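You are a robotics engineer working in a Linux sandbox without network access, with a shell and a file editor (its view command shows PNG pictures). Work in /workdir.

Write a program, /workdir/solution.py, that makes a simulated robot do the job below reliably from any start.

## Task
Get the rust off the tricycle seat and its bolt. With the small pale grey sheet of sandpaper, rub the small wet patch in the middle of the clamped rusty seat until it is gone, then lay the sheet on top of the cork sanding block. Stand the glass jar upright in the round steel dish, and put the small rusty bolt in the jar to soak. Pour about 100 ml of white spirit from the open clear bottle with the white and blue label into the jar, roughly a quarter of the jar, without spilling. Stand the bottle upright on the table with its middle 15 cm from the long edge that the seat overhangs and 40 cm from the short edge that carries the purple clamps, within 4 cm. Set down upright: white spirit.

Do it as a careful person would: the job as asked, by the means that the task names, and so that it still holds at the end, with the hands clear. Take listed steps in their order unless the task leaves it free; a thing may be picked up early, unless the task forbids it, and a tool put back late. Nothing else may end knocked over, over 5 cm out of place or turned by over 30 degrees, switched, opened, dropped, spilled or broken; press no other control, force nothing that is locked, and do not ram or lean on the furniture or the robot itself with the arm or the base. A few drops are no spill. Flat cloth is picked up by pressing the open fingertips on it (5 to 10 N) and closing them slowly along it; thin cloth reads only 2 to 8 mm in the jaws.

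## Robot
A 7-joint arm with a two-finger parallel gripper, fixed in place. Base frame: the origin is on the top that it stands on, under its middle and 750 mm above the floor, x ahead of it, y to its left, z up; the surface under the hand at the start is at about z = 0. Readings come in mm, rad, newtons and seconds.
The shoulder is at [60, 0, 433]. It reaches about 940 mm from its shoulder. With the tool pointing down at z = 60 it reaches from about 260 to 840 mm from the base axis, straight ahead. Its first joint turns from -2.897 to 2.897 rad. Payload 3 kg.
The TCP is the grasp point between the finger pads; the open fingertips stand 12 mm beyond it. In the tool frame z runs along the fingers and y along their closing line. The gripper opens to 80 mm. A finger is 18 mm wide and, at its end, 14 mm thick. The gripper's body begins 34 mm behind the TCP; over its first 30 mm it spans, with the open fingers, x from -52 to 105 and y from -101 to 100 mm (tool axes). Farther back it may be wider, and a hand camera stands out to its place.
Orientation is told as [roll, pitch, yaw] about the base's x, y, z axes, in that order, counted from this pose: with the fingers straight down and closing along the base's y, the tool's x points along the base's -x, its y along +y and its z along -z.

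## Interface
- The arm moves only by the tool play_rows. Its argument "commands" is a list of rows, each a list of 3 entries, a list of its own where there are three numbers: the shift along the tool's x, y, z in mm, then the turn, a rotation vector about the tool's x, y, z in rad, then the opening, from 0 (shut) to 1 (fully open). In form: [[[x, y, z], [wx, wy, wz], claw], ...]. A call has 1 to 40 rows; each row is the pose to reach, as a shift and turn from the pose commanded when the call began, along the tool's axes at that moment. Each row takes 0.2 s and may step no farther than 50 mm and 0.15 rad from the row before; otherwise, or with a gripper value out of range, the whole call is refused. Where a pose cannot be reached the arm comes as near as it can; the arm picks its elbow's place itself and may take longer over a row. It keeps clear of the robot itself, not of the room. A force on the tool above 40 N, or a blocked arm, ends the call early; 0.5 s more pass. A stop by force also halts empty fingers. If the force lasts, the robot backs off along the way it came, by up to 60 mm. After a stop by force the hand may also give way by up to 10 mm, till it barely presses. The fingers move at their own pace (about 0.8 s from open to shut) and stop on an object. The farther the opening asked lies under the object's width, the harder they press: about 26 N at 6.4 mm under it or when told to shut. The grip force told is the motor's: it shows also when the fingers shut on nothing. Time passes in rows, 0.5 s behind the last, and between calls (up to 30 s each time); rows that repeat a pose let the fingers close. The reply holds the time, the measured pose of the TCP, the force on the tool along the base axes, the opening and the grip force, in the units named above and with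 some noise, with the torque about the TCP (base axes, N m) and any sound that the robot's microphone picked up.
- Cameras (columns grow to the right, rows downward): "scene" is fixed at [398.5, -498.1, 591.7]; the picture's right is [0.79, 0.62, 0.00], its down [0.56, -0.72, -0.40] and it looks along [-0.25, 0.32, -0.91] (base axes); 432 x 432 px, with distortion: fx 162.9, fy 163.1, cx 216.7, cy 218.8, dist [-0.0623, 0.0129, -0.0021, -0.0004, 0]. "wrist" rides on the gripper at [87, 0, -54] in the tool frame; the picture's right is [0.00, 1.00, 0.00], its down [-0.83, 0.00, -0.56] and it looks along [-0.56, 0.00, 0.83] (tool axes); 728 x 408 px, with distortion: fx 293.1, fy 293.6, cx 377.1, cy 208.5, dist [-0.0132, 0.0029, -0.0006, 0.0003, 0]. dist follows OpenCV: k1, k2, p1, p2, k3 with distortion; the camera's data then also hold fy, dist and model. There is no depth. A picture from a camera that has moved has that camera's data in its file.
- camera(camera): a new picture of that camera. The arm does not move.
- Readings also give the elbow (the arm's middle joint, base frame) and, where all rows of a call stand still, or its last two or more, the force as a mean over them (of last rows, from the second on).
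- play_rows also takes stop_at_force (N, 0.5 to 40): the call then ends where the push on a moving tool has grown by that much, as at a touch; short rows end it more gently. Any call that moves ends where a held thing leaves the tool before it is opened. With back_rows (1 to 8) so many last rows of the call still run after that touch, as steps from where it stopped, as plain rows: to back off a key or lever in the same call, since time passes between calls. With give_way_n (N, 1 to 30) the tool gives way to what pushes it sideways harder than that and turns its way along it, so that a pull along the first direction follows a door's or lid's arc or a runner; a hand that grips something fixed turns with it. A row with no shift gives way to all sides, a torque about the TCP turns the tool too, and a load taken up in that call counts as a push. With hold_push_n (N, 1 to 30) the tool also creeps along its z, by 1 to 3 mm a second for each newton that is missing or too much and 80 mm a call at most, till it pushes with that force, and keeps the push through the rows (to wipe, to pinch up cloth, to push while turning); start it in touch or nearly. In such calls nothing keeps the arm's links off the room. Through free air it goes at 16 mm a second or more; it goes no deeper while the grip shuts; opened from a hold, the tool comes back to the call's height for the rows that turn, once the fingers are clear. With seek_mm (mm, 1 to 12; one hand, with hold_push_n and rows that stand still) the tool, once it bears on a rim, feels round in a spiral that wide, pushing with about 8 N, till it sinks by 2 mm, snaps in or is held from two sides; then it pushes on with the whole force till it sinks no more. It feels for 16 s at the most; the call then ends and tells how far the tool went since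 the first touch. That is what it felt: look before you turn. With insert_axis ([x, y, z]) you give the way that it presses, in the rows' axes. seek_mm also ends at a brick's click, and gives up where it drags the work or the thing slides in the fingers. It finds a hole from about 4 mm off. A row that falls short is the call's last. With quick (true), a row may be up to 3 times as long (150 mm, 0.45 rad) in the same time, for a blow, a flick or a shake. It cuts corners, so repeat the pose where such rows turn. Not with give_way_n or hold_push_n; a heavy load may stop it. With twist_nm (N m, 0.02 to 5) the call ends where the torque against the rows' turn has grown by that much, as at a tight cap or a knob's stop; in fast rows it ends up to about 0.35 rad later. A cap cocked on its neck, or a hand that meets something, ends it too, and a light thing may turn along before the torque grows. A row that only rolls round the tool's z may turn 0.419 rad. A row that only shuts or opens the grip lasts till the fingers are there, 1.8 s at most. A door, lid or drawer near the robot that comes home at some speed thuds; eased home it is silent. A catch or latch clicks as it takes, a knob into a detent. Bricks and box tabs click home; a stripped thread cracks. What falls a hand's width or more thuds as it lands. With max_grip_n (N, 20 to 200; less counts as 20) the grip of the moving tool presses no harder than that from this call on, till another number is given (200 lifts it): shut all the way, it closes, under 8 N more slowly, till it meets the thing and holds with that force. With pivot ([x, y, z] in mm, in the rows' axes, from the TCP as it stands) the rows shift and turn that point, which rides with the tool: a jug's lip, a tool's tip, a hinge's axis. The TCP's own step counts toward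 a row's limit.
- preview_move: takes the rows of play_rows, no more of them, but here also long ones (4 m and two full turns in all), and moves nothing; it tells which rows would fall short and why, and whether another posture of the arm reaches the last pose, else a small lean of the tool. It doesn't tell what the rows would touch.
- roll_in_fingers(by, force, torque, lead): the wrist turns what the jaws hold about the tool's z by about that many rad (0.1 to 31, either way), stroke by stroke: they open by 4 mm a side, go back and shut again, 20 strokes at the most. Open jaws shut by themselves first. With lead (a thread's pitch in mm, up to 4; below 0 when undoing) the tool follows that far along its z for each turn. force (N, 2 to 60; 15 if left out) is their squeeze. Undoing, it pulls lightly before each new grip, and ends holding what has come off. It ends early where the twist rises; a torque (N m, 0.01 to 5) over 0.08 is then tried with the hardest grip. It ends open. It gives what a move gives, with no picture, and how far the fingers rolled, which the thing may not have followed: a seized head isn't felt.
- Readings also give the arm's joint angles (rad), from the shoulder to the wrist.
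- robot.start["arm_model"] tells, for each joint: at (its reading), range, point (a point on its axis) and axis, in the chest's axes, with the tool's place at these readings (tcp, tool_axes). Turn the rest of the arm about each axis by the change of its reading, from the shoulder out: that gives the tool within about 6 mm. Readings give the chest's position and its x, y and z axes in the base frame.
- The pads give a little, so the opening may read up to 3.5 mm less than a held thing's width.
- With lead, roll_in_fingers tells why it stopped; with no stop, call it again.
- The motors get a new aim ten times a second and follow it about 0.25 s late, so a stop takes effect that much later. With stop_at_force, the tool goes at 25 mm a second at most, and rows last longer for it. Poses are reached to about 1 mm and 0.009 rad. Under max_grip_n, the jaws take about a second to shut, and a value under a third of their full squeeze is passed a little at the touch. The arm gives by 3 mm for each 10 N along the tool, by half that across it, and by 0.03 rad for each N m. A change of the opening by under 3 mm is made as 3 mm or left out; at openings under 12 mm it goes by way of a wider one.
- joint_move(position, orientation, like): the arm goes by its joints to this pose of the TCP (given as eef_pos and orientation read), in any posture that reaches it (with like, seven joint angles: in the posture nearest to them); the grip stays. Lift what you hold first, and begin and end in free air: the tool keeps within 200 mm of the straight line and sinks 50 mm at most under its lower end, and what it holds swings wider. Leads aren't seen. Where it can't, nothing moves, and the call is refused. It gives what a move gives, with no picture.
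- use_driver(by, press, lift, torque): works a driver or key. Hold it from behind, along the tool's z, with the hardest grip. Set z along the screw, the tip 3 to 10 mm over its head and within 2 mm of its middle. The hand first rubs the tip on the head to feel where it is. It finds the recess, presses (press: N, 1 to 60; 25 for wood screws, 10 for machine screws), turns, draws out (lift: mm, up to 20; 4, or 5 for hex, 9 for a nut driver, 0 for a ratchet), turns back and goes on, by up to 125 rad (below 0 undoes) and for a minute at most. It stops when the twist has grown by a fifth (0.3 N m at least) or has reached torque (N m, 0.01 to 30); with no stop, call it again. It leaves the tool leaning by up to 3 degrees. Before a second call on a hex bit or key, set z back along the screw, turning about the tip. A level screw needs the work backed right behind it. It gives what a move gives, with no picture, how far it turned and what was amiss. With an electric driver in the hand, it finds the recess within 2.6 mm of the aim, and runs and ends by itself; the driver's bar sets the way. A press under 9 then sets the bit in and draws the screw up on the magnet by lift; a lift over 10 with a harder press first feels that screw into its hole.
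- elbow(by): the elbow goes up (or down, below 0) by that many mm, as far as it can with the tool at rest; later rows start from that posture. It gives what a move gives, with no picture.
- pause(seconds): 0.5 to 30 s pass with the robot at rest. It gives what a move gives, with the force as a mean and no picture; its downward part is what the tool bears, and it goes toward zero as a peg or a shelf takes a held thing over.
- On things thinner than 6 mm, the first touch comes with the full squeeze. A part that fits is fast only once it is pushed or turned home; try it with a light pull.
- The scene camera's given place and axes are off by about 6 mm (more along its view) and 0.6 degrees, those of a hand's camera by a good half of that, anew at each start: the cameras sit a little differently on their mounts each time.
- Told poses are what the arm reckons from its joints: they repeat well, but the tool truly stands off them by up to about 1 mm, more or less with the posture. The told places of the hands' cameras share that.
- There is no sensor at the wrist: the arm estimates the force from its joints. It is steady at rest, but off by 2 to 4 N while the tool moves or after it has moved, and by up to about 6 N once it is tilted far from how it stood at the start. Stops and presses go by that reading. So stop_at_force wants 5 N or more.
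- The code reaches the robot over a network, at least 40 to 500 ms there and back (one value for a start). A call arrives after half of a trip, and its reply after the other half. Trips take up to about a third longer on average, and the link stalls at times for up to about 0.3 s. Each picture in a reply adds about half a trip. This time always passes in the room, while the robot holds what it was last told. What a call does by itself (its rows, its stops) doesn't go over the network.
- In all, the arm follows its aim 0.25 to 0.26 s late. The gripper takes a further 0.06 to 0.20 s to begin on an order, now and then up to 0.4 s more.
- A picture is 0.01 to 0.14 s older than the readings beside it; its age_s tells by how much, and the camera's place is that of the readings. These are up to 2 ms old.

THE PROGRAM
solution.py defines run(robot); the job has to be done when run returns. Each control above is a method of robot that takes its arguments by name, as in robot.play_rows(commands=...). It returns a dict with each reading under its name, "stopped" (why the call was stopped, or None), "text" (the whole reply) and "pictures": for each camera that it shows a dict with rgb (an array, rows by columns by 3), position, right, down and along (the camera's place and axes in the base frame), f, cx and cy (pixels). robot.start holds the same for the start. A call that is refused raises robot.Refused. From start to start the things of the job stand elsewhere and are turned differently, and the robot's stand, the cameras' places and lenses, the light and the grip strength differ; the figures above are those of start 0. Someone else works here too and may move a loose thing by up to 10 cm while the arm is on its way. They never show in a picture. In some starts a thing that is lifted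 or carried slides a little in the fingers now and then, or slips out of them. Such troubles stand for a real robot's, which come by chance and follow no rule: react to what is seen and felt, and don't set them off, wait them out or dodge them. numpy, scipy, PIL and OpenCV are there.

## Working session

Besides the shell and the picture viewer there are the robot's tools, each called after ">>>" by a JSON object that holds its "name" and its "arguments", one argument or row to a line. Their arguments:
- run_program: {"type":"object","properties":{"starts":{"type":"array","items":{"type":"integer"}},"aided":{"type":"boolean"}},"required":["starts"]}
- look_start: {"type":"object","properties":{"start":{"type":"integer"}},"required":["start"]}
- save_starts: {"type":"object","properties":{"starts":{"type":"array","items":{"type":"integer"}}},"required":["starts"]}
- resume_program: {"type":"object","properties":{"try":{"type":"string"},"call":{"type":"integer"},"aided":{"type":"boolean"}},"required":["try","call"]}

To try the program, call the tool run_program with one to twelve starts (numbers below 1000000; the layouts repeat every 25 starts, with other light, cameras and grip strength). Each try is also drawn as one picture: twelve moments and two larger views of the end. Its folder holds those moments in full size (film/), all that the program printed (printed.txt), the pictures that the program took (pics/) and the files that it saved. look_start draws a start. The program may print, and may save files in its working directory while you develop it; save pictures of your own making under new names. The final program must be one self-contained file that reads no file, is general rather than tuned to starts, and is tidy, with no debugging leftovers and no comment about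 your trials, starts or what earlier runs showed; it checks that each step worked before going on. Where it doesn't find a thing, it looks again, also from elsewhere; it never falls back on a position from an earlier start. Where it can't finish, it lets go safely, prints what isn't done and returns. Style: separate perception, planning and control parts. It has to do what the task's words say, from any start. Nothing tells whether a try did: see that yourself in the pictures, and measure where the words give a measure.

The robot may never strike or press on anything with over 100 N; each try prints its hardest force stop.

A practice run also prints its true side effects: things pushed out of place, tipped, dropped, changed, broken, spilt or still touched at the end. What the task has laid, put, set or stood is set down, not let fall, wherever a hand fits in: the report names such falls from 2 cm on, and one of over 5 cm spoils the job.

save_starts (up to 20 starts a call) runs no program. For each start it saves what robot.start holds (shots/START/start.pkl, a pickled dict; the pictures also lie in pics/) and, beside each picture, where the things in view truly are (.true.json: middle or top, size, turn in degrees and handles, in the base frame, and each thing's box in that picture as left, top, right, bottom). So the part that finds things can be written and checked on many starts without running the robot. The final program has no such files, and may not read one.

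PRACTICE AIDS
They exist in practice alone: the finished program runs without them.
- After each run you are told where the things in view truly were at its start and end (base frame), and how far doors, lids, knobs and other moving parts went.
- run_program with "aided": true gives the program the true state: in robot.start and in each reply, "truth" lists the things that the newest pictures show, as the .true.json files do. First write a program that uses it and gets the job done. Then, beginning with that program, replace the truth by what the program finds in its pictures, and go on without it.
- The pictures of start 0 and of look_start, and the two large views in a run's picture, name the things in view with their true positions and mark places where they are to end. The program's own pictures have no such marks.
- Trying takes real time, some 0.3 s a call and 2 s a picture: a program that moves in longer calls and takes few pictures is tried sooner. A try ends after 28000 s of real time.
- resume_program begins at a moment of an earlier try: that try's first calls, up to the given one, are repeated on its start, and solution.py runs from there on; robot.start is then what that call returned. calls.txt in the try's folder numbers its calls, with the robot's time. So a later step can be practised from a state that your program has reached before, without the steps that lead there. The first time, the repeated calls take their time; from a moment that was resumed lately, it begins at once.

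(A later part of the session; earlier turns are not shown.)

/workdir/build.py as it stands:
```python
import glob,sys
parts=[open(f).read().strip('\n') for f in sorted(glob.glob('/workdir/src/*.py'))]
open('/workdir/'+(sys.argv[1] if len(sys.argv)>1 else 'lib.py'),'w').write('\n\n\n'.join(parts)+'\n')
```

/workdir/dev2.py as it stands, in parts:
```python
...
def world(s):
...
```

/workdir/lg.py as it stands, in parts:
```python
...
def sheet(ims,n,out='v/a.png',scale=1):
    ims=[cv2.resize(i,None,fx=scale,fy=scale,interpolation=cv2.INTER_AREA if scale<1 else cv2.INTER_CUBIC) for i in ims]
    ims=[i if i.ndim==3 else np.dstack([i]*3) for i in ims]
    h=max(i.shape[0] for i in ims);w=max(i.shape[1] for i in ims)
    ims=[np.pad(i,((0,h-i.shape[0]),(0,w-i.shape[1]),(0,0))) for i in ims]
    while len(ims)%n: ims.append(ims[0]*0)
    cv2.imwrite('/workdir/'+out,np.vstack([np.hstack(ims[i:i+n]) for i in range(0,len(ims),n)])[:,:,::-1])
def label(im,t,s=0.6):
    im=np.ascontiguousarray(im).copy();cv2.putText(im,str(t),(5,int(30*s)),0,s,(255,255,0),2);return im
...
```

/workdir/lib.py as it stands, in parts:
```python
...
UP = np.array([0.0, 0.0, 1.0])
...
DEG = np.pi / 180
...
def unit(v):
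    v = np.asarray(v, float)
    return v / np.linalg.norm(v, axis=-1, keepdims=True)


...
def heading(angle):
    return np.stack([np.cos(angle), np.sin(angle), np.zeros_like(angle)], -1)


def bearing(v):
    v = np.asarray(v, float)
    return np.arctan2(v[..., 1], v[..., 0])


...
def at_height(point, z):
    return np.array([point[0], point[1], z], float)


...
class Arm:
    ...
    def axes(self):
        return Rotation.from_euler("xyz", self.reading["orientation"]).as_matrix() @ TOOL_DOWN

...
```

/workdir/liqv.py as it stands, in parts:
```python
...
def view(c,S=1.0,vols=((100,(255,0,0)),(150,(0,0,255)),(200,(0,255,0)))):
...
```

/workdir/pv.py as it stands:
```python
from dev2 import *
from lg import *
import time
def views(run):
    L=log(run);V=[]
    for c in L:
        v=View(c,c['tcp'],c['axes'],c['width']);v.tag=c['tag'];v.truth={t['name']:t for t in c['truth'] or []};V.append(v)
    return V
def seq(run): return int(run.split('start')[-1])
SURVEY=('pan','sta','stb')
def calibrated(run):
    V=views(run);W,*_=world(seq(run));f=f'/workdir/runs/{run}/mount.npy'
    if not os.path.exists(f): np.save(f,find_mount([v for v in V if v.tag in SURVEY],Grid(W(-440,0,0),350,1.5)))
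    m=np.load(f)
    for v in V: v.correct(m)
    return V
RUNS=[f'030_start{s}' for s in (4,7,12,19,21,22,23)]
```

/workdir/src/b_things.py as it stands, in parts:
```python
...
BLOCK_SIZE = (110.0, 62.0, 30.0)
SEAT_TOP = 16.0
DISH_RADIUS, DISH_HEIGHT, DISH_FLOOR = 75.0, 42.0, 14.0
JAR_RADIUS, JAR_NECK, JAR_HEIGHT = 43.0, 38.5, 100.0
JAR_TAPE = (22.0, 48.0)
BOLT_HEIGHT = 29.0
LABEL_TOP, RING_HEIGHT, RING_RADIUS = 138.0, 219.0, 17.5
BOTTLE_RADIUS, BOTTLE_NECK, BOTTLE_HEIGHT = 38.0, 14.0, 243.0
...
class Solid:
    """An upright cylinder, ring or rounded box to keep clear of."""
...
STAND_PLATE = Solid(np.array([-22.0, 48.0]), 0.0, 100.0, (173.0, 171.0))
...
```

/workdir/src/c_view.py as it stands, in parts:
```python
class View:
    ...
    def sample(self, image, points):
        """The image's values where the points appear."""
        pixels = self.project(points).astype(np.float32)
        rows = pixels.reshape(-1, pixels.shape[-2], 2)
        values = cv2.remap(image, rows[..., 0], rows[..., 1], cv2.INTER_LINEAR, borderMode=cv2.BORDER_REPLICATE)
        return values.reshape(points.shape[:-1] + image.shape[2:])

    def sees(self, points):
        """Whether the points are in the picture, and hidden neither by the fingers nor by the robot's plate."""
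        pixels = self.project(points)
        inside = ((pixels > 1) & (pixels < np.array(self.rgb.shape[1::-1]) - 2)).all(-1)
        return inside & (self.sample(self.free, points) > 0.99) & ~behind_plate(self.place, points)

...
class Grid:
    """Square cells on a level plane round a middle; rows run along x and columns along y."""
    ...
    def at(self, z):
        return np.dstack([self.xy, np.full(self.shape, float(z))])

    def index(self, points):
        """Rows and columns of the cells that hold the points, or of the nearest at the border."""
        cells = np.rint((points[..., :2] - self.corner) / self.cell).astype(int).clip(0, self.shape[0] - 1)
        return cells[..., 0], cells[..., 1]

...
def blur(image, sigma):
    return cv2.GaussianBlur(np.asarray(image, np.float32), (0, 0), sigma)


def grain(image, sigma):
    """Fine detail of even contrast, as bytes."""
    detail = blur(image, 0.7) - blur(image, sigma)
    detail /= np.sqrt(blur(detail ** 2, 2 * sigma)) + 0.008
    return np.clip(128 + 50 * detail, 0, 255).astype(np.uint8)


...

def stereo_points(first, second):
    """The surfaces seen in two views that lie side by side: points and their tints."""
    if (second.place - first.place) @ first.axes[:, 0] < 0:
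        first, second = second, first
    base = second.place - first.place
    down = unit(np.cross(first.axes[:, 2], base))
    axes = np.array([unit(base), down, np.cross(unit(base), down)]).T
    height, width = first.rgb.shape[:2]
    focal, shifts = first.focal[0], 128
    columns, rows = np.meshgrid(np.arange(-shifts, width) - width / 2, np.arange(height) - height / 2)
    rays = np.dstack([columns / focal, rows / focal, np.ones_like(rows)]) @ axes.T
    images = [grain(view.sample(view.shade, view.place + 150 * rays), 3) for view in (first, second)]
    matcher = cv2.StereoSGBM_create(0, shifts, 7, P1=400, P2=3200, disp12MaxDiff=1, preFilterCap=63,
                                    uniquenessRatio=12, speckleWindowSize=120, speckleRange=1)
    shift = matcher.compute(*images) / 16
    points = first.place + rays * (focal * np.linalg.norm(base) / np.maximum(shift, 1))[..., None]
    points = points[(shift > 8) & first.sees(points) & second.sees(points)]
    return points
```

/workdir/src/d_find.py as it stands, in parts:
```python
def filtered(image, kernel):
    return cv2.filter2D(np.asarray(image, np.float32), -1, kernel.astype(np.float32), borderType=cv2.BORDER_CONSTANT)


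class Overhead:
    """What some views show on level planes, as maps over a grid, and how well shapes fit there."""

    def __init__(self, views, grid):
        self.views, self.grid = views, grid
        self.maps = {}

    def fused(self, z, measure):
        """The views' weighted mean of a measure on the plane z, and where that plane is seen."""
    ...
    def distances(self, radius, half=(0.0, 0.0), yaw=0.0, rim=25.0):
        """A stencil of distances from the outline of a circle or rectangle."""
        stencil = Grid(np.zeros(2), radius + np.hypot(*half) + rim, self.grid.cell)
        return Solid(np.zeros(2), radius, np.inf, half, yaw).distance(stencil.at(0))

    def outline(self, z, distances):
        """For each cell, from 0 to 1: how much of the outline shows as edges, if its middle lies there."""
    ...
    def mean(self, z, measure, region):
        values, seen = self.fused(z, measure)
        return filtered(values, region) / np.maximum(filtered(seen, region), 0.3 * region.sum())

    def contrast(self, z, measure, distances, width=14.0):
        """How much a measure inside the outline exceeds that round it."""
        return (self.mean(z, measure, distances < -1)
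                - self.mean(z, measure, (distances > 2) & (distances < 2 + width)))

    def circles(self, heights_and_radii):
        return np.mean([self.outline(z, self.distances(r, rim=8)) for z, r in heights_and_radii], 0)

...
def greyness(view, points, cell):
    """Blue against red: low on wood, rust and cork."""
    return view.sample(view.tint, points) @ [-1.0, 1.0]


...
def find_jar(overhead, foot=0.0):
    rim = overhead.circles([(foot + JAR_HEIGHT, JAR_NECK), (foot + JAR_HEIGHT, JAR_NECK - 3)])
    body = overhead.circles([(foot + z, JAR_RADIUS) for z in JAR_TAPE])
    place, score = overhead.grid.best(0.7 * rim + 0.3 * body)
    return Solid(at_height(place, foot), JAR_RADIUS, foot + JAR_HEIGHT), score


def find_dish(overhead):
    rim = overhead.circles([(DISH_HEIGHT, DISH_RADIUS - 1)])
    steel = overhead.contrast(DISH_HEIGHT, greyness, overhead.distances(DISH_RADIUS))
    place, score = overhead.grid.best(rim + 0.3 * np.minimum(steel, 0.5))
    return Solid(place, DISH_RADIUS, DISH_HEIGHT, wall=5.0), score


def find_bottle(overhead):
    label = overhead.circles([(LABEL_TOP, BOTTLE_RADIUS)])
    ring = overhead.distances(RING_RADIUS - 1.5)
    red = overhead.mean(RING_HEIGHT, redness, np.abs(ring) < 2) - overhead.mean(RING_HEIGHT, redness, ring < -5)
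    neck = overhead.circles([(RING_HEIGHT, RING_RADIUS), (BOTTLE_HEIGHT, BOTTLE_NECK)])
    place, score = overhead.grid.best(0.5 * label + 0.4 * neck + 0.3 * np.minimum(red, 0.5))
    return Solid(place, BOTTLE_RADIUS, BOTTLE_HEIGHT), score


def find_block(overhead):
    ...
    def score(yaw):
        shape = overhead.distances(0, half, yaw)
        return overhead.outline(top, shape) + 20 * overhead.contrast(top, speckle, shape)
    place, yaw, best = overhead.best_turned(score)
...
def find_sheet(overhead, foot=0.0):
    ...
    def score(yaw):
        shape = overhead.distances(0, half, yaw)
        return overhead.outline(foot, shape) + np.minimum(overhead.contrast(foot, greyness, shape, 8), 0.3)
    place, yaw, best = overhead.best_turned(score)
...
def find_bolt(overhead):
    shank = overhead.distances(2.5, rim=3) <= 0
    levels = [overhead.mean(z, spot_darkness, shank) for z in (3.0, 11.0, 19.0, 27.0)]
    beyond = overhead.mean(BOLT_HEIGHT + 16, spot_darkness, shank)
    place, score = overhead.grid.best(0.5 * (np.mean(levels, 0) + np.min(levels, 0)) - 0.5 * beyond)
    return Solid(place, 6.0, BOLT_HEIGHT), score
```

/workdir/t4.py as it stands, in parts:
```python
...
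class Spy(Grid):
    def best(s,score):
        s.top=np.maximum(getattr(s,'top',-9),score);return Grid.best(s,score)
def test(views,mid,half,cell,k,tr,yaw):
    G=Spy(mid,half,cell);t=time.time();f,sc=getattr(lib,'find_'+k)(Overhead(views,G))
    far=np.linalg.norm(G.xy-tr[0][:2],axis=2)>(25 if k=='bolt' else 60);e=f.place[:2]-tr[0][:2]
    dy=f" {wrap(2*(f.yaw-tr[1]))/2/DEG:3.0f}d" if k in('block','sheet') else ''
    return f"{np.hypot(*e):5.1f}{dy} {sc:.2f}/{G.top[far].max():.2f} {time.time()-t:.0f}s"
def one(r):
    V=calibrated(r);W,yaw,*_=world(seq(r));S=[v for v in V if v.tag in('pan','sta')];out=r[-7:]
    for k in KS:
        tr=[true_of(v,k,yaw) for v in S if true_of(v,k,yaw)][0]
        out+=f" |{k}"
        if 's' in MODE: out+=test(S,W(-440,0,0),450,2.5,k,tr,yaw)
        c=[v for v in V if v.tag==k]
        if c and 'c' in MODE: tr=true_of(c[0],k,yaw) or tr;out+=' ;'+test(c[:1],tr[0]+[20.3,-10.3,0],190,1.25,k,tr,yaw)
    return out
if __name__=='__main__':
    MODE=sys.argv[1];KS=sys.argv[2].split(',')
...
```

View /workdir/v/a.png

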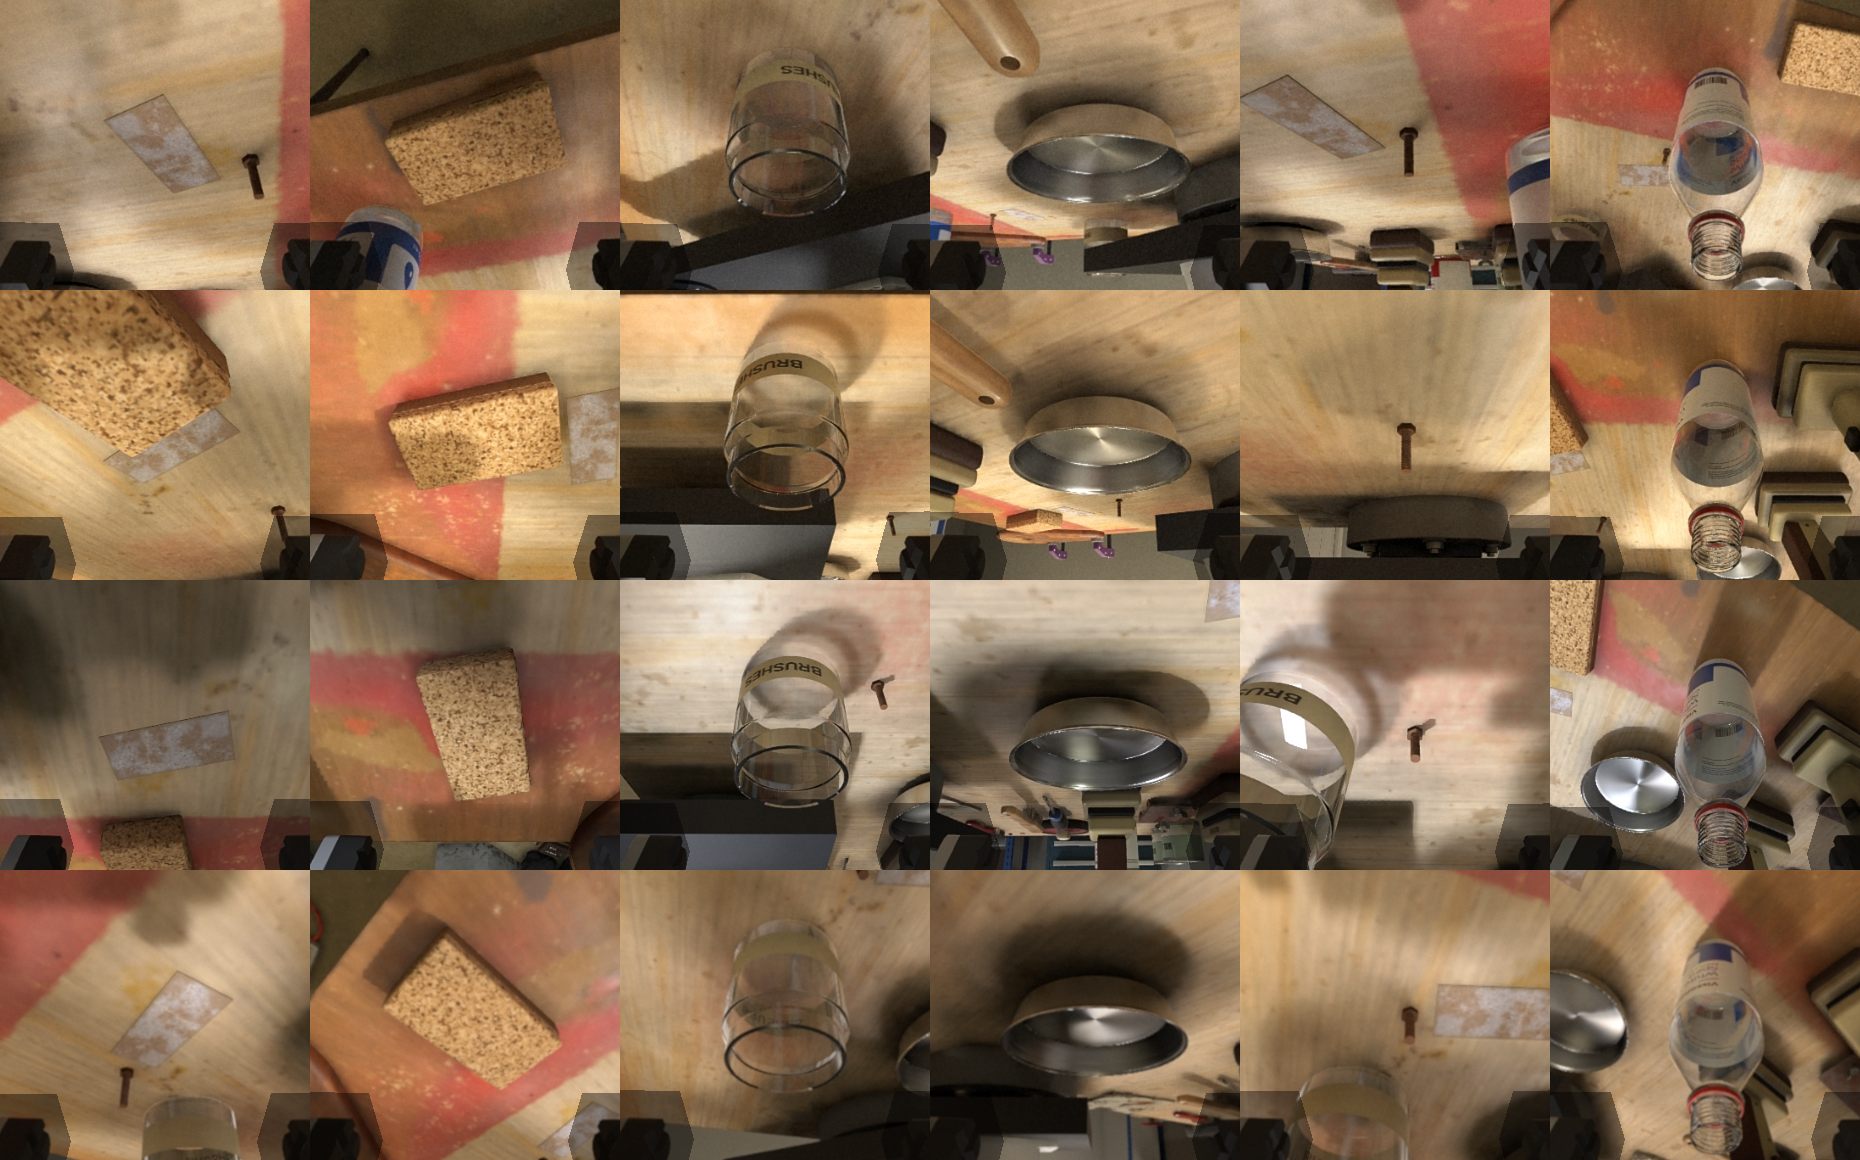

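```bash
cd /workdir; sed -i '/matplotlib/d;/plt\./d;s/for a,(k,zr,rr) in zip(ax,(\(.*\))):/for (k,zr,rr) in (\1):/;s/acc\/=n;a.imshow.*/acc\/=n/' t3.py && python t3.py
```

```text
jar 58 [(0.36, 100.0, 35.5), (0.35, 100.0, 38.0), (0.35, 44.0, 42.5), (0.3, 19.0, 42.0), (0.28, 78.0, 41.5), (0.25, 2.0, 41.5), (0.24, 87.0, 37.5), (0.18, 12.0, 39.0), (0.17, 30.0, 45.0), (0.16, 70.0, 35.0), (0.16, 31.0, 37.5), (0.16, 28.0, 39.0)]
dish 49 [(0.4, 42.0, 75.0), (0.36, 12.0, 64.0), (0.14, 12.0, 81.5)]
bottle 87 [(0.31, 141.0, 38.5), (0.28, 24.0, 39.0), (0.25, 221.0, 17.5), (0.25, 34.0, 38.5), (0.24, 10.0, 37.5), (0.23, 220.0, 14.5), (0.21, 243.0, 13.5), (0.21, 162.0, 37.5), (0.18, 130.0, 38.5), (0.17, 76.0, 39.0)]
```

```bash
cd /workdir && python - <<'E'
p='/workdir/src/b_things.py';s=open(p).read()
s=s.replace("JAR_TAPE = (22.0, 48.0)","JAR_RIM = [(100.0, 35.5), (100.0, 38.0)]\nJAR_BANDS = [(19.0, 42.5), (44.0, 42.5), (78.0, 41.5)]").replace("138.0, 219.0, 17.5","141.0, 221.0, 17.5");open(p,'w').write(s)
p='/workdir/src/d_find.py';s=open(p).read()
s=s.replace('''    rim = overhead.circles([(foot + JAR_HEIGHT, JAR_NECK), (foot + JAR_HEIGHT, JAR_NECK - 3)])
    body = overhead.circles([(foot + z, JAR_RADIUS) for z in JAR_TAPE])
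    place, score = overhead.grid.best(0.7 * rim + 0.3 * body)''','''    rim, bands = (overhead.circles([(foot + z, radius) for z, radius in rings]) for rings in (JAR_RIM, JAR_BANDS))
    place, score = overhead.grid.best(0.6 * rim + 0.4 * bands)''')
s=s.replace("overhead.circles([(DISH_HEIGHT, DISH_RADIUS - 1)])","overhead.circles([(DISH_HEIGHT, DISH_RADIUS)])")
s=s.replace("(BOTTLE_HEIGHT, BOTTLE_NECK)]","(BOTTLE_HEIGHT, BOTTLE_NECK - 0.5)]").replace("(LABEL_TOP, BOTTLE_RADIUS)]","(LABEL_TOP, BOTTLE_RADIUS + 0.5)]")
s=s.replace('''    shank = overhead.distances(2.5, rim=3) <= 0
    levels = [overhead.mean(z, spot_darkness, shank) for z in (3.0, 11.0, 19.0, 27.0)]
    beyond = overhead.mean(BOLT_HEIGHT + 16, spot_darkness, shank)
    place, score = overhead.grid.best(0.5 * (np.mean(levels, 0) + np.min(levels, 0)) - 0.5 * beyond)
''','''    shank, head = (overhead.distances(radius, rim=3) <= 0 for radius in (2.5, 5.0))
    levels = [overhead.mean(z, spot_darkness, region)
              for z, region in ((2.0, head), (11.0, shank), (20.0, shank), (BOLT_HEIGHT - 1, shank))]
    beyond = np.mean([overhead.mean(z, spot_darkness, shank) for z in (-14.0, BOLT_HEIGHT + 10)], 0)
    place, score = overhead.grid.best(0.5 * (np.mean(levels, 0) + np.min(levels, 0)) - 0.7 * beyond)
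''')
open(p,'w').write(s)
p='/workdir/t4.py';s=open(p).read()
s=s.replace('''    return f"{np.hypot(*e):5.1f}{dy} {sc:.2f}/{G.top[far].max():.2f} {time.time()-t:.0f}s"''','''    w=(at_height(G.xy[far][G.top[far].argmax()],0)-ORG)@Rotation.from_rotvec(UP*yaw).as_matrix()
    return f"{np.hypot(*e):5.1f}{dy} {sc:.2f}/{G.top[far].max():.2f}"+(f"({w[0]:.0f},{w[1]:.0f})" if G.top[far].max()>0.75*sc else '')''').replace("def one(r):\n    V=calibrated(r);W,yaw,*_=world(seq(r));","def one(r):\n    global ORG\n    V=calibrated(r);W,yaw,*_=world(seq(r));ORG=W(0,0,0);")
open(p,'w').write(s)
E
python build.py; export OMP_NUM_THREADS=1 OPENBLAS_NUM_THREADS=1; python t4.py sc jar,dish,bottle; python t4.py sc block,sheet,bolt
```

```text
_start4 |jar  0.0 0.58/0.27 ;  0.4 0.49/0.34 |dish  0.0 0.80/0.36 ;  2.8 0.71/0.35 |bottle  1.0 0.58/0.26 ;  1.0 0.63/0.26
_start7 |jar  2.2 0.61/0.25 ;  1.8 0.56/0.19 |dish  0.5 0.85/0.35 ;  1.8 0.88/0.34 |bottle  2.5 0.56/0.31 ;  1.8 0.70/0.29
start12 |jar  3.0 0.49/0.32 ;  1.6 0.56/0.18 |dish  2.1 0.78/0.38 ;  1.8 0.78/0.36 |bottle  0.7 0.53/0.34 ;  1.6 0.60/0.31
start19 |jar  1.5 0.57/0.32 ;  2.8 0.56/0.28 |dish  3.0 0.80/0.37 ;  3.2 0.77/0.41 |bottle  2.5 0.53/0.32 ;  2.8 0.57/0.33
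start21 |jar  1.8 0.52/0.29 ;  1.6 0.58/0.32 |dish  0.5 0.83/0.34 ;  1.6 0.83/0.22 |bottle  2.0 0.59/0.23 ;  2.7 0.75/0.26
start22 |jar  3.6 0.51/0.29 ;  1.8 0.64/0.27 |dish  3.0 0.83/0.35 ;  2.2 0.90/0.28 |bottle  1.6 0.56/0.22 ;  2.8 0.74/0.23
start23 |jar  2.5 0.46/0.26 ;  1.0 0.48/0.35 |dish  2.2 0.79/0.43 ;  0.4 0.78/0.33 |bottle  1.4 0.45/0.25 ;  0.4 0.58/0.30
_start4 |block373.1  -6d 0.62/0.62(-18,-58) ;  1.6  -0d 0.95/0.63 |sheet247.9  33d 0.65/0.65(-426,-247) ;  1.6  -1d 0.74/0.66(-325,145) |bolt  2.1 0.38/0.32(-744,244) ;  1.0 0.68/0.15
_start7 |block  3.0   0d 0.80/0.56 ;  2.4   1d 1.17/0.65 |sheet444.5  31d 0.74/0.74(-467,-444) ;  2.7  -1d 0.74/0.51 |bolt  2.0 0.50/0.30 ;  1.6 0.66/0.12
start12 |block  1.5   0d 0.93/0.61 ;  3.6   0d 1.05/0.63 |sheet395.2  76d 0.70/0.70(-283,-363) ;226.5  46d 0.48/0.48(-620,138) |bolt  1.1 0.51/0.39(-665,93) ;  4.1 0.61/0.17
start19 |block  1.8  -0d 1.11/0.49 ;  1.3  -0d 1.32/0.66 |sheet  2.5   0d 0.65/0.63(-320,-350) ;  2.8  -1d 0.75/0.52 |bolt521.4 0.37/0.37(-742,248) ;  3.6 0.63/0.34
start21 |block  1.1   0d 1.05/0.61 ;  1.6   0d 1.37/0.51 |sheet335.0  32d 0.68/0.68(-675,-239) ;  0.4   0d 0.69/0.64(-362,-161) |bolt  1.5 0.35/0.31(-63,253) ;  2.8 0.67/0.24
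start22 |block  1.1  -0d 0.98/0.48 ;  3.2  -0d 1.00/0.56 |sheet523.2 -11d 0.68/0.68(-30,-325) ;  0.4   0d 0.73/0.45 |bolt  3.6 0.42/0.27 ;  1.6 0.65/0.21
start23 |block  2.9   0d 1.13/0.60 ;  1.8   0d 1.38/0.56 |sheet535.3  32d 0.65/0.65(-479,-534) ;  1.3  -1d 0.76/0.56 |bolt  2.9 0.34/0.28(-744,244) ;  2.2 0.56/0.12
```

```bash
cd /workdir
python - <<'E'
p='/workdir/src/c_view.py';s=open(p).read()
s=s[:s.index("def stereo_points")]+'''class Relief:
    """The heights of the surfaces that two views from side by side show."""

    SHIFTS = 128

    def __init__(self, first, second):
        if (second.place - first.place) @ first.axes[:, 0] < 0:
            first, second = second, first
        base = second.place - first.place
        down = unit(np.cross(first.axes[:, 2] + second.axes[:, 2], base))
        self.place, self.axes = first.place, np.array([unit(base), down, np.cross(unit(base), down)]).T
        self.focal, self.centre = first.focal[0], first.centre + [self.SHIFTS, 0]
        pixels = np.indices((first.rgb.shape[0], first.rgb.shape[1] + self.SHIFTS)).T.swapaxes(0, 1)
        rays = np.dstack([(pixels - self.centre) / self.focal, np.ones(pixels.shape[:2])]) @ self.axes.T
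        images = [grain(view.sample(view.shade, view.place + 150 * rays), 3) for view in (first, second)]
        matcher = cv2.StereoSGBM_create(0, self.SHIFTS, 7, P1=400, P2=3200, disp12MaxDiff=1, preFilterCap=63,
                                        uniquenessRatio=12, speckleWindowSize=120, speckleRange=1)
        shift = matcher.compute(*images) / 16
        points = first.place + rays * (self.focal * np.linalg.norm(base) / np.maximum(shift, 1))[..., None]
        known = (shift > 2) & (rays[..., 2] < -0.1) & first.sees(points) & second.sees(points)
        self.image = np.pad(np.where(known, points[..., 2], np.nan), 1, constant_values=np.nan)

    def heights(self, points):
        """The height of what is seen in the direction of each point; NaN where that is not known."""
        local = (points - self.place) @ self.axes
        pixels = local[..., :2] / np.maximum(local[..., 2:], 1e-3) * self.focal + self.centre + 1.5
        columns, rows = np.moveaxis(pixels.clip(0, np.array(self.image.shape[::-1]) - 1).astype(int), -1, 0)
        return self.image[rows, columns]
'''
open(p,'w').write(s)
p='/workdir/src/d_find.py';s=open(p).read()
s=s.replace('''    def __init__(self, views, grid):
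        self.views, self.grid = views, grid
        self.maps = {}
''','''    def __init__(self, views, grid, reliefs=()):
        self.views, self.grid, self.reliefs = views, grid, reliefs
        self.maps = {}

    def level(self, z, tolerance=10.0):
        """Near 1 where stereo finds a surface at this height, near -1 where it finds another, else 0."""
        if (z, tolerance) not in self.maps:
            points = self.grid.at(z)
            gaps = np.array([np.abs(relief.heights(points) - z) for relief in self.reliefs]).reshape(-1, *self.grid.shape)
            agree, differ = (gaps <= tolerance).sum(0), (gaps > tolerance).sum(0)
            self.maps[z, tolerance] = (agree - differ) / (agree + differ + 0.5)
        return self.maps[z, tolerance]

    def doubt(self, z, region):
        """How firmly stereo denies a surface at this height over the region."""
        return np.maximum(-filtered(self.level(z), region / region.sum()), 0)
''')
s=s.replace('''    def contrast(self, z, measure, distances, width=14.0):
        """How much a measure inside the outline exceeds that round it."""
        return (self.mean(z, measure, distances < -1)
                - self.mean(z, measure, (distances > 2) & (distances < 2 + width)))
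''','''    def contrast(self, z, measure, distances, yaw=0.0):
        """How much a measure inside the outline exceeds that next to it, on the side where it does least."""
        along_x, along_y = np.gradient(distances)
        sides = np.rint((np.arctan2(along_y, along_x) - yaw) / (np.pi / 2)) % 4
        border = (distances > 2) & (distances < 12)
        return (self.mean(z, measure, distances < -1)
                - np.max([self.mean(z, measure, border & (sides == side)) for side in range(4)], 0))
''')
s=s.replace('''        return filtered(values, region) / np.maximum(filtered(seen, region), 0.3 * region.sum())
''','''        usual = np.median(values[seen]) if seen.any() else 0.0
        return usual + filtered((values - usual) * seen, region) / np.maximum(filtered(seen, region), 0.3 * region.sum())
''')
s=s.replace("return overhead.outline(top, shape) + 20 * overhead.contrast(top, speckle, shape)","return (overhead.outline(top, shape) + 20 * overhead.contrast(top, speckle, shape, yaw)\n                - overhead.doubt(top, shape < 0))")
s=s.replace("return overhead.outline(foot, shape) + np.minimum(overhead.contrast(foot, greyness, shape, 8), 0.3)","return (overhead.outline(foot, shape) + 2.5 * np.minimum(overhead.contrast(foot, greyness, shape, yaw), 0.15)\n                - overhead.doubt(foot, shape < 0))")
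s=s.replace("    place, score = overhead.grid.best(0.5 * (np.mean(levels, 0) + np.min(levels, 0)) - 0.7 * beyond)","    doubt = overhead.doubt(0.0, overhead.distances(25.0) < 0)\n    place, score = overhead.grid.best(0.5 * (np.mean(levels, 0) + np.min(levels, 0)) - 0.7 * beyond - doubt)")
s=s.replace("rim + 0.3 * np.minimum(steel, 0.5)","rim + 0.3 * np.clip(steel, 0, 0.5)")
open(p,'w').write(s)
p='/workdir/t4.py';s=open(p).read()
s=s.replace("def test(views,mid,half,cell,k,tr,yaw):","def test(views,mid,half,cell,k,tr,yaw,rel=()):").replace("Overhead(views,G)","Overhead(views,G,rel)").replace("450,2.5,k,tr,yaw)","450,2.5,k,tr,yaw,rel)").replace(";out=r[-7:]",";out=r[-7:];rel=reliefs(V) if 's' in MODE else ()")
open(p,'w').write(s)
open('/workdir/pv.py','a').write('''def reliefs(V):
    S=[v for v in V if v.tag in SURVEY]
    return [Relief(a,b) for a,b in zip(S,S[1:]) if np.linalg.norm(a.place-b.place)<70]
''')
E
cat > src/e_room.py <<'E'
@dataclass
class Corner:
    """The bench's corner by the seat; length and width point along its edges, into the top."""
    place: np.ndarray
    length: np.ndarray
    width: np.ndarray

    def spot(self, from_long_edge, from_short_edge):
        return self.place + self.width * from_long_edge + self.length * from_short_edge

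    def inside(self, points):
        """The distance from the nearer of the two edges; negative beyond them."""
        return np.minimum((points - self.place) @ self.length, (points - self.place) @ self.width)


def find_clamps(overhead):
    share = overhead.mean(CLAMP_TOP - 10, purple, overhead.distances(10.0) < 0)
    place, score = overhead.grid.best(share)
    near = (np.linalg.norm(overhead.grid.xy - place[:2], axis=2) < 220) & (share > 0.4 * score)
    if not near.any():
        return place, 0.0
    cells = overhead.grid.xy[near]
    return at_height((cells.min(0) + cells.max(0)) / 2, 0), score


def find_seat(overhead, clamps):
    """The middle of the raised plate next to the clamps; the score is its share of a seat's area."""
    grid = overhead.grid
    raised_cells = blur(overhead.level(SEAT_TOP, 7.0) - overhead.level(0.0, 7.0), 6 / grid.cell) > 0.15
    raised_cells &= np.linalg.norm(grid.xy - clamps[:2], axis=2) < 260
    body = ndimage.binary_opening(ndimage.binary_fill_holes(raised_cells), overhead.distances(30.0, rim=0) < 0)
    labels, count = ndimage.label(body)
    if not count:
        return clamps, 0.0
    cells = grid.xy[labels == 1 + np.argmax(np.bincount(labels.ravel())[1:])]
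    return at_height(cells.mean(0), SEAT_TOP), len(cells) * grid.cell ** 2 / SEAT_AREA


def find_corner(overhead, clamps, seat):
    """Two square edges where the top ends: one under the clamps and one under the seat."""
    points = overhead.grid.at(0).reshape(-1, 3)
    top = np.maximum(overhead.level(0.0), 0).ravel()
    bare = np.linalg.norm(points[:, :2] - seat[:2], axis=1) > 140
    points, top = points[bare], top[bare]
    offsets = np.arange(-120.0, 121.0, 3.0)

    def edge(through, inward, onward, reach):
        across, along = (points - through) @ inward, (points - through) @ onward
        strip = (along > 0) & (along < reach)
        profile = np.histogram(across[strip], offsets, weights=top[strip])[0] * overhead.grid.cell ** 2 / 3 / reach
        step = ndimage.correlate1d(profile, np.r_[-np.ones(8), np.ones(8)] / 8, mode="nearest")
        return step.max(), through @ inward + offsets[step.argmax()]

    def fit(yaw, hand):
        length, width = heading(yaw), heading(yaw + hand * np.pi / 2)
        (short, start), (long, side) = edge(clamps, length, width, 450), edge(seat, width, length, 600)
        return min(short, long) + 0.5 * (short + long), yaw, hand, Corner(length * start + width * side, length, width)

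    toward = bearing(seat - clamps)
    best = max((fit(toward + turn * DEG, hand) for turn in range(-80, 81, 4) for hand in (1, -1)), key=lambda f: f[0])
    best = max((fit(best[1] + turn * DEG / 2, best[2]) for turn in range(-8, 9)), key=lambda f: f[0])
    return best[3], best[0]


def wet_look(view, points, cell):
    """A film of liquid veils the rust in grey, and does not darken it."""
    return greyness(view, points, cell) + 0.3 * view.sample(view.shade, points)


def find_patch(overhead):
    """The middle and the cells of the greyest spot on the seat, and how much it stands out."""
    grid = overhead.grid
    look = overhead.fused(SEAT_TOP + 1, wet_look)[0]
    shape = overhead.distances(PATCH_RADIUS)
    stands_out = (overhead.mean(SEAT_TOP + 1, wet_look, shape < -3)
                  - overhead.mean(SEAT_TOP + 1, wet_look, (shape > 6) & (shape < 18)))
    place, score = grid.best(np.where(np.linalg.norm(grid.xy - grid.xy.mean((0, 1)), axis=2) < 40, stands_out, -1))
    radii = np.linalg.norm(grid.xy - place[:2], axis=2)
    cells = (blur(look, 1.5 / grid.cell) > np.median(look[radii < 10]) - 0.45 * score) & (radii < 2 * PATCH_RADIUS)
    cells = ndimage.binary_opening(cells, overhead.distances(5.0, rim=0) < 0)
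    return at_height(grid.xy[cells].mean(0) if cells.any() else place, SEAT_TOP), cells, score


class Clutter:
    """Whatever else stands on the bench: the room that stereo shows to be taken, or does not show to be free."""

    CELL = 10.0
    CEILING = 300.0
    IGNORED = 35.0

    def __init__(self, reliefs, middle, corner, known):
        self.grid = Grid(middle, 720, self.CELL)
        levels = np.arange(self.IGNORED, self.CEILING, self.CELL)
        points = np.stack([self.grid.at(z) for z in levels], 2)
        hits, passes = np.zeros((2, *points.shape[:3]))
        for relief in reliefs:
            under = levels - relief.heights(points)
            hits += np.abs(under) <= self.CELL
            passes += under > self.CELL
        ground = self.grid.at(0)
        unseen = (hits + passes == 0) & (corner.inside(ground) > 0)[..., None]
        taken = (hits > passes) | ndimage.binary_opening(unseen, np.ones((3, 3, 3)))
        for solid in known:
            taken[solid.distance(ground) < 30] = False
        groups = ndimage.label(taken)[0]
        taken &= (np.bincount(groups.ravel()) >= 25)[groups]
        self.tops = (taken * levels).max(2)
        columns = self.tops[..., None] >= np.arange(self.IGNORED, self.CEILING + 150, self.CELL)
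        self.room = ndimage.distance_transform_edt(~columns, self.CELL) - self.CELL / 2

    def distance(self, points):
        cells = (points - np.r_[self.grid.corner, self.IGNORED]) / self.CELL
        return ndimage.map_coordinates(self.room, np.moveaxis(cells, -1, 0), order=1, mode="nearest")
E
sed -i 's/^SEAT_TOP = 16.0/SEAT_TOP, SEAT_AREA, PATCH_RADIUS, CLAMP_TOP = 16.0, 36000.0, 18.0, 58.0/' src/b_things.py
python build.py; cat > t5.py <<'E'
from pv import *
from multiprocessing import Pool
def one(r):
    V=calibrated(r);W,yaw,th,fx=world(seq(r));S=[v for v in V if v.tag in('pan','sta')];rel=reliefs(V);t=time.time()
    B=Rotation.from_rotvec(UP*yaw).as_matrix();b=lambda p:np.round((at_height(p,0)-W(0,0,0))@B)[:2]
    cl,s1=find_clamps(Overhead(S,Grid(V[0].hand_place,750,5)))
    O=Overhead(S,Grid(cl,650,4),rel);seat,s2=find_seat(O,cl);co,s3=find_corner(O,cl,seat)
    out=f"{r[-7:]} clamps {b(cl)} {s1:.2f} seat {b(seat)} {s2:.2f} corner {b(co.place)} goal {b(co.spot(150,400))} {s3:.2f}"
    for tag in('seat','seatlow'):
        v=[v for v in V if v.tag==tag]
        if v: p,c,s=find_patch(Overhead(v,Grid(seat,80,1)));out+=f" patch {b(p)} {c.sum()} {s:.2f}"
    C=Clutter(rel,W(-400,0,0),co,[th['jar'],Solid(th['dish'].place,75,42),th['bottle'],STAND_PLATE])
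    G=Grid(np.zeros(2),560,4);P=G.at(0)@B.T+W(-350,0,0);h=C.tops[C.grid.index(P)]
    im=cv2.applyColorMap((h*0.85).astype(np.uint8),cv2.COLORMAP_TURBO)[...,::-1].copy()
    for f in fx[:5]+list(th.values())+[STAND_PLATE]: im[np.abs(f.distance(P-UP*50))<2]=255
    return out+f" {time.time()-t:.0f}s",label(im,r[-7:])
if __name__=='__main__':
    cv2.setNumThreads(1);ims=[]
    with Pool(2) as p:
        for o,im in p.imap(one,sys.argv[1:] or RUNS): print(o,flush=True);ims.append(im)
    sheet(ims,4,scale=1.2)
E
export OMP_NUM_THREADS=1 OPENBLAS_NUM_THREADS=1; python t5.py; python t4.py sc block,sheet,bolt
```

```text
_start4 clamps [-722.  162.] 1.00 seat [-722.  162.] 0.00 corner [-818.   84.] goal [-457.  313.] 0.00 patch [-756.  143.] 627 0.34 patch [-721.  156.] 1655 0.30 1s
_start7 clamps [-720.  163.] 0.90 seat [-720.  163.] 0.00 corner [-685.  323.] goal [-1038.   565.] 0.01 patch [-728.  140.] 610 0.34 patch [-751.  161.] 2502 0.22 1s
start12 clamps [-725.  170.] 1.00 seat [-725.  170.] 0.00 corner [-850.   90.] goal [-564.  407.] 0.01 patch [-712.  149.] 4049 0.33 patch [-751.  148.] 695 0.30 1s
start19 clamps [-720.  170.] 1.00 seat [-720.  170.] 0.00 corner [-863.  108.] goal [-815.  533.] 0.00 patch [-712.  149.] 4049 0.32 patch [-713.  148.] 4049 0.31 1s
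start21 clamps [-725.  167.] 1.00 seat [-725.  167.] 0.00 corner [-600.  155.] goal [-833.  513.] 0.01 patch [-739.  145.] 4049 0.36 patch [-719.  167.] 1207 0.18 1s
start22 clamps [-717.  169.] 1.00 seat [-717.  169.] 0.00 corner [-824.   37.] goal [-442.  228.] 0.00 patch [-759.  142.] 816 0.29 patch [-720.  152.] 1786 0.29 1s
start23 clamps [-722.  168.] 1.00 seat [-722.  168.] 0.00 corner [-555.  200.] goal [-971.  300.] 0.00 patch [-755.  145.] 567 0.30 patch [-717.  160.] 1421 0.32 1s
_start4 |block370.6  -5d 0.55/0.55(-19,-57) ;144.2  60d 0.62/0.62(-372,134) |sheet  0.0   0d 0.75/0.70(-300,-313) ;  1.6   0d 0.79/0.68(-348,189) |bolt  2.1 0.38/0.32(-744,244) ;  1.0 0.68/0.15
_start7 |block  3.0   1d 0.64/0.38 ;  3.6   0d 0.92/0.58 |sheet  2.5   0d 0.77/0.73(-474,-454) ;  2.7   0d 0.76/0.33 |bolt  2.0 0.50/0.30 ;  1.6 0.66/0.12
start12 |block  1.5   0d 0.79/0.47 ;  5.4   3d 0.92/0.41 |sheet  0.0   1d 0.78/0.70(-727,288) ; 11.3   1d 0.61/0.38 |bolt  1.1 0.51/0.39(-665,93) ;  4.1 0.61/0.17
start19 |block  1.8  -2d 0.92/0.42 ;  2.2  -0d 1.12/0.64 |sheet  2.5   0d 0.78/0.64(-742,288) ;  2.8  -1d 0.89/0.57 |bolt521.4 0.37/0.37(-742,248) ;  3.6 0.63/0.34
start21 |block  1.1   1d 0.97/0.49 ;  3.2   0d 1.27/0.43 |sheet  0.0   0d 0.63/0.60(-530,-497) ;  0.4   0d 0.68/0.37 |bolt  1.5 0.35/0.31(-63,253) ;  2.8 0.67/0.23
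start22 |block  2.2  -0d 0.90/0.44 ;  3.2  -0d 0.79/0.42 |sheet  2.5   0d 0.78/0.56 ;  0.4   0d 0.86/0.31 |bolt  3.6 0.42/0.27 ;  1.6 0.65/0.21
start23 |block  2.9  -1d 1.04/0.52 ;  3.0   0d 1.30/0.49 |sheet  0.0   0d 0.75/0.60(0,-164) ;  1.3   0d 0.72/0.33 |bolt  2.9 0.34/0.28(-744,244) ;  2.2 0.56/0.12
```

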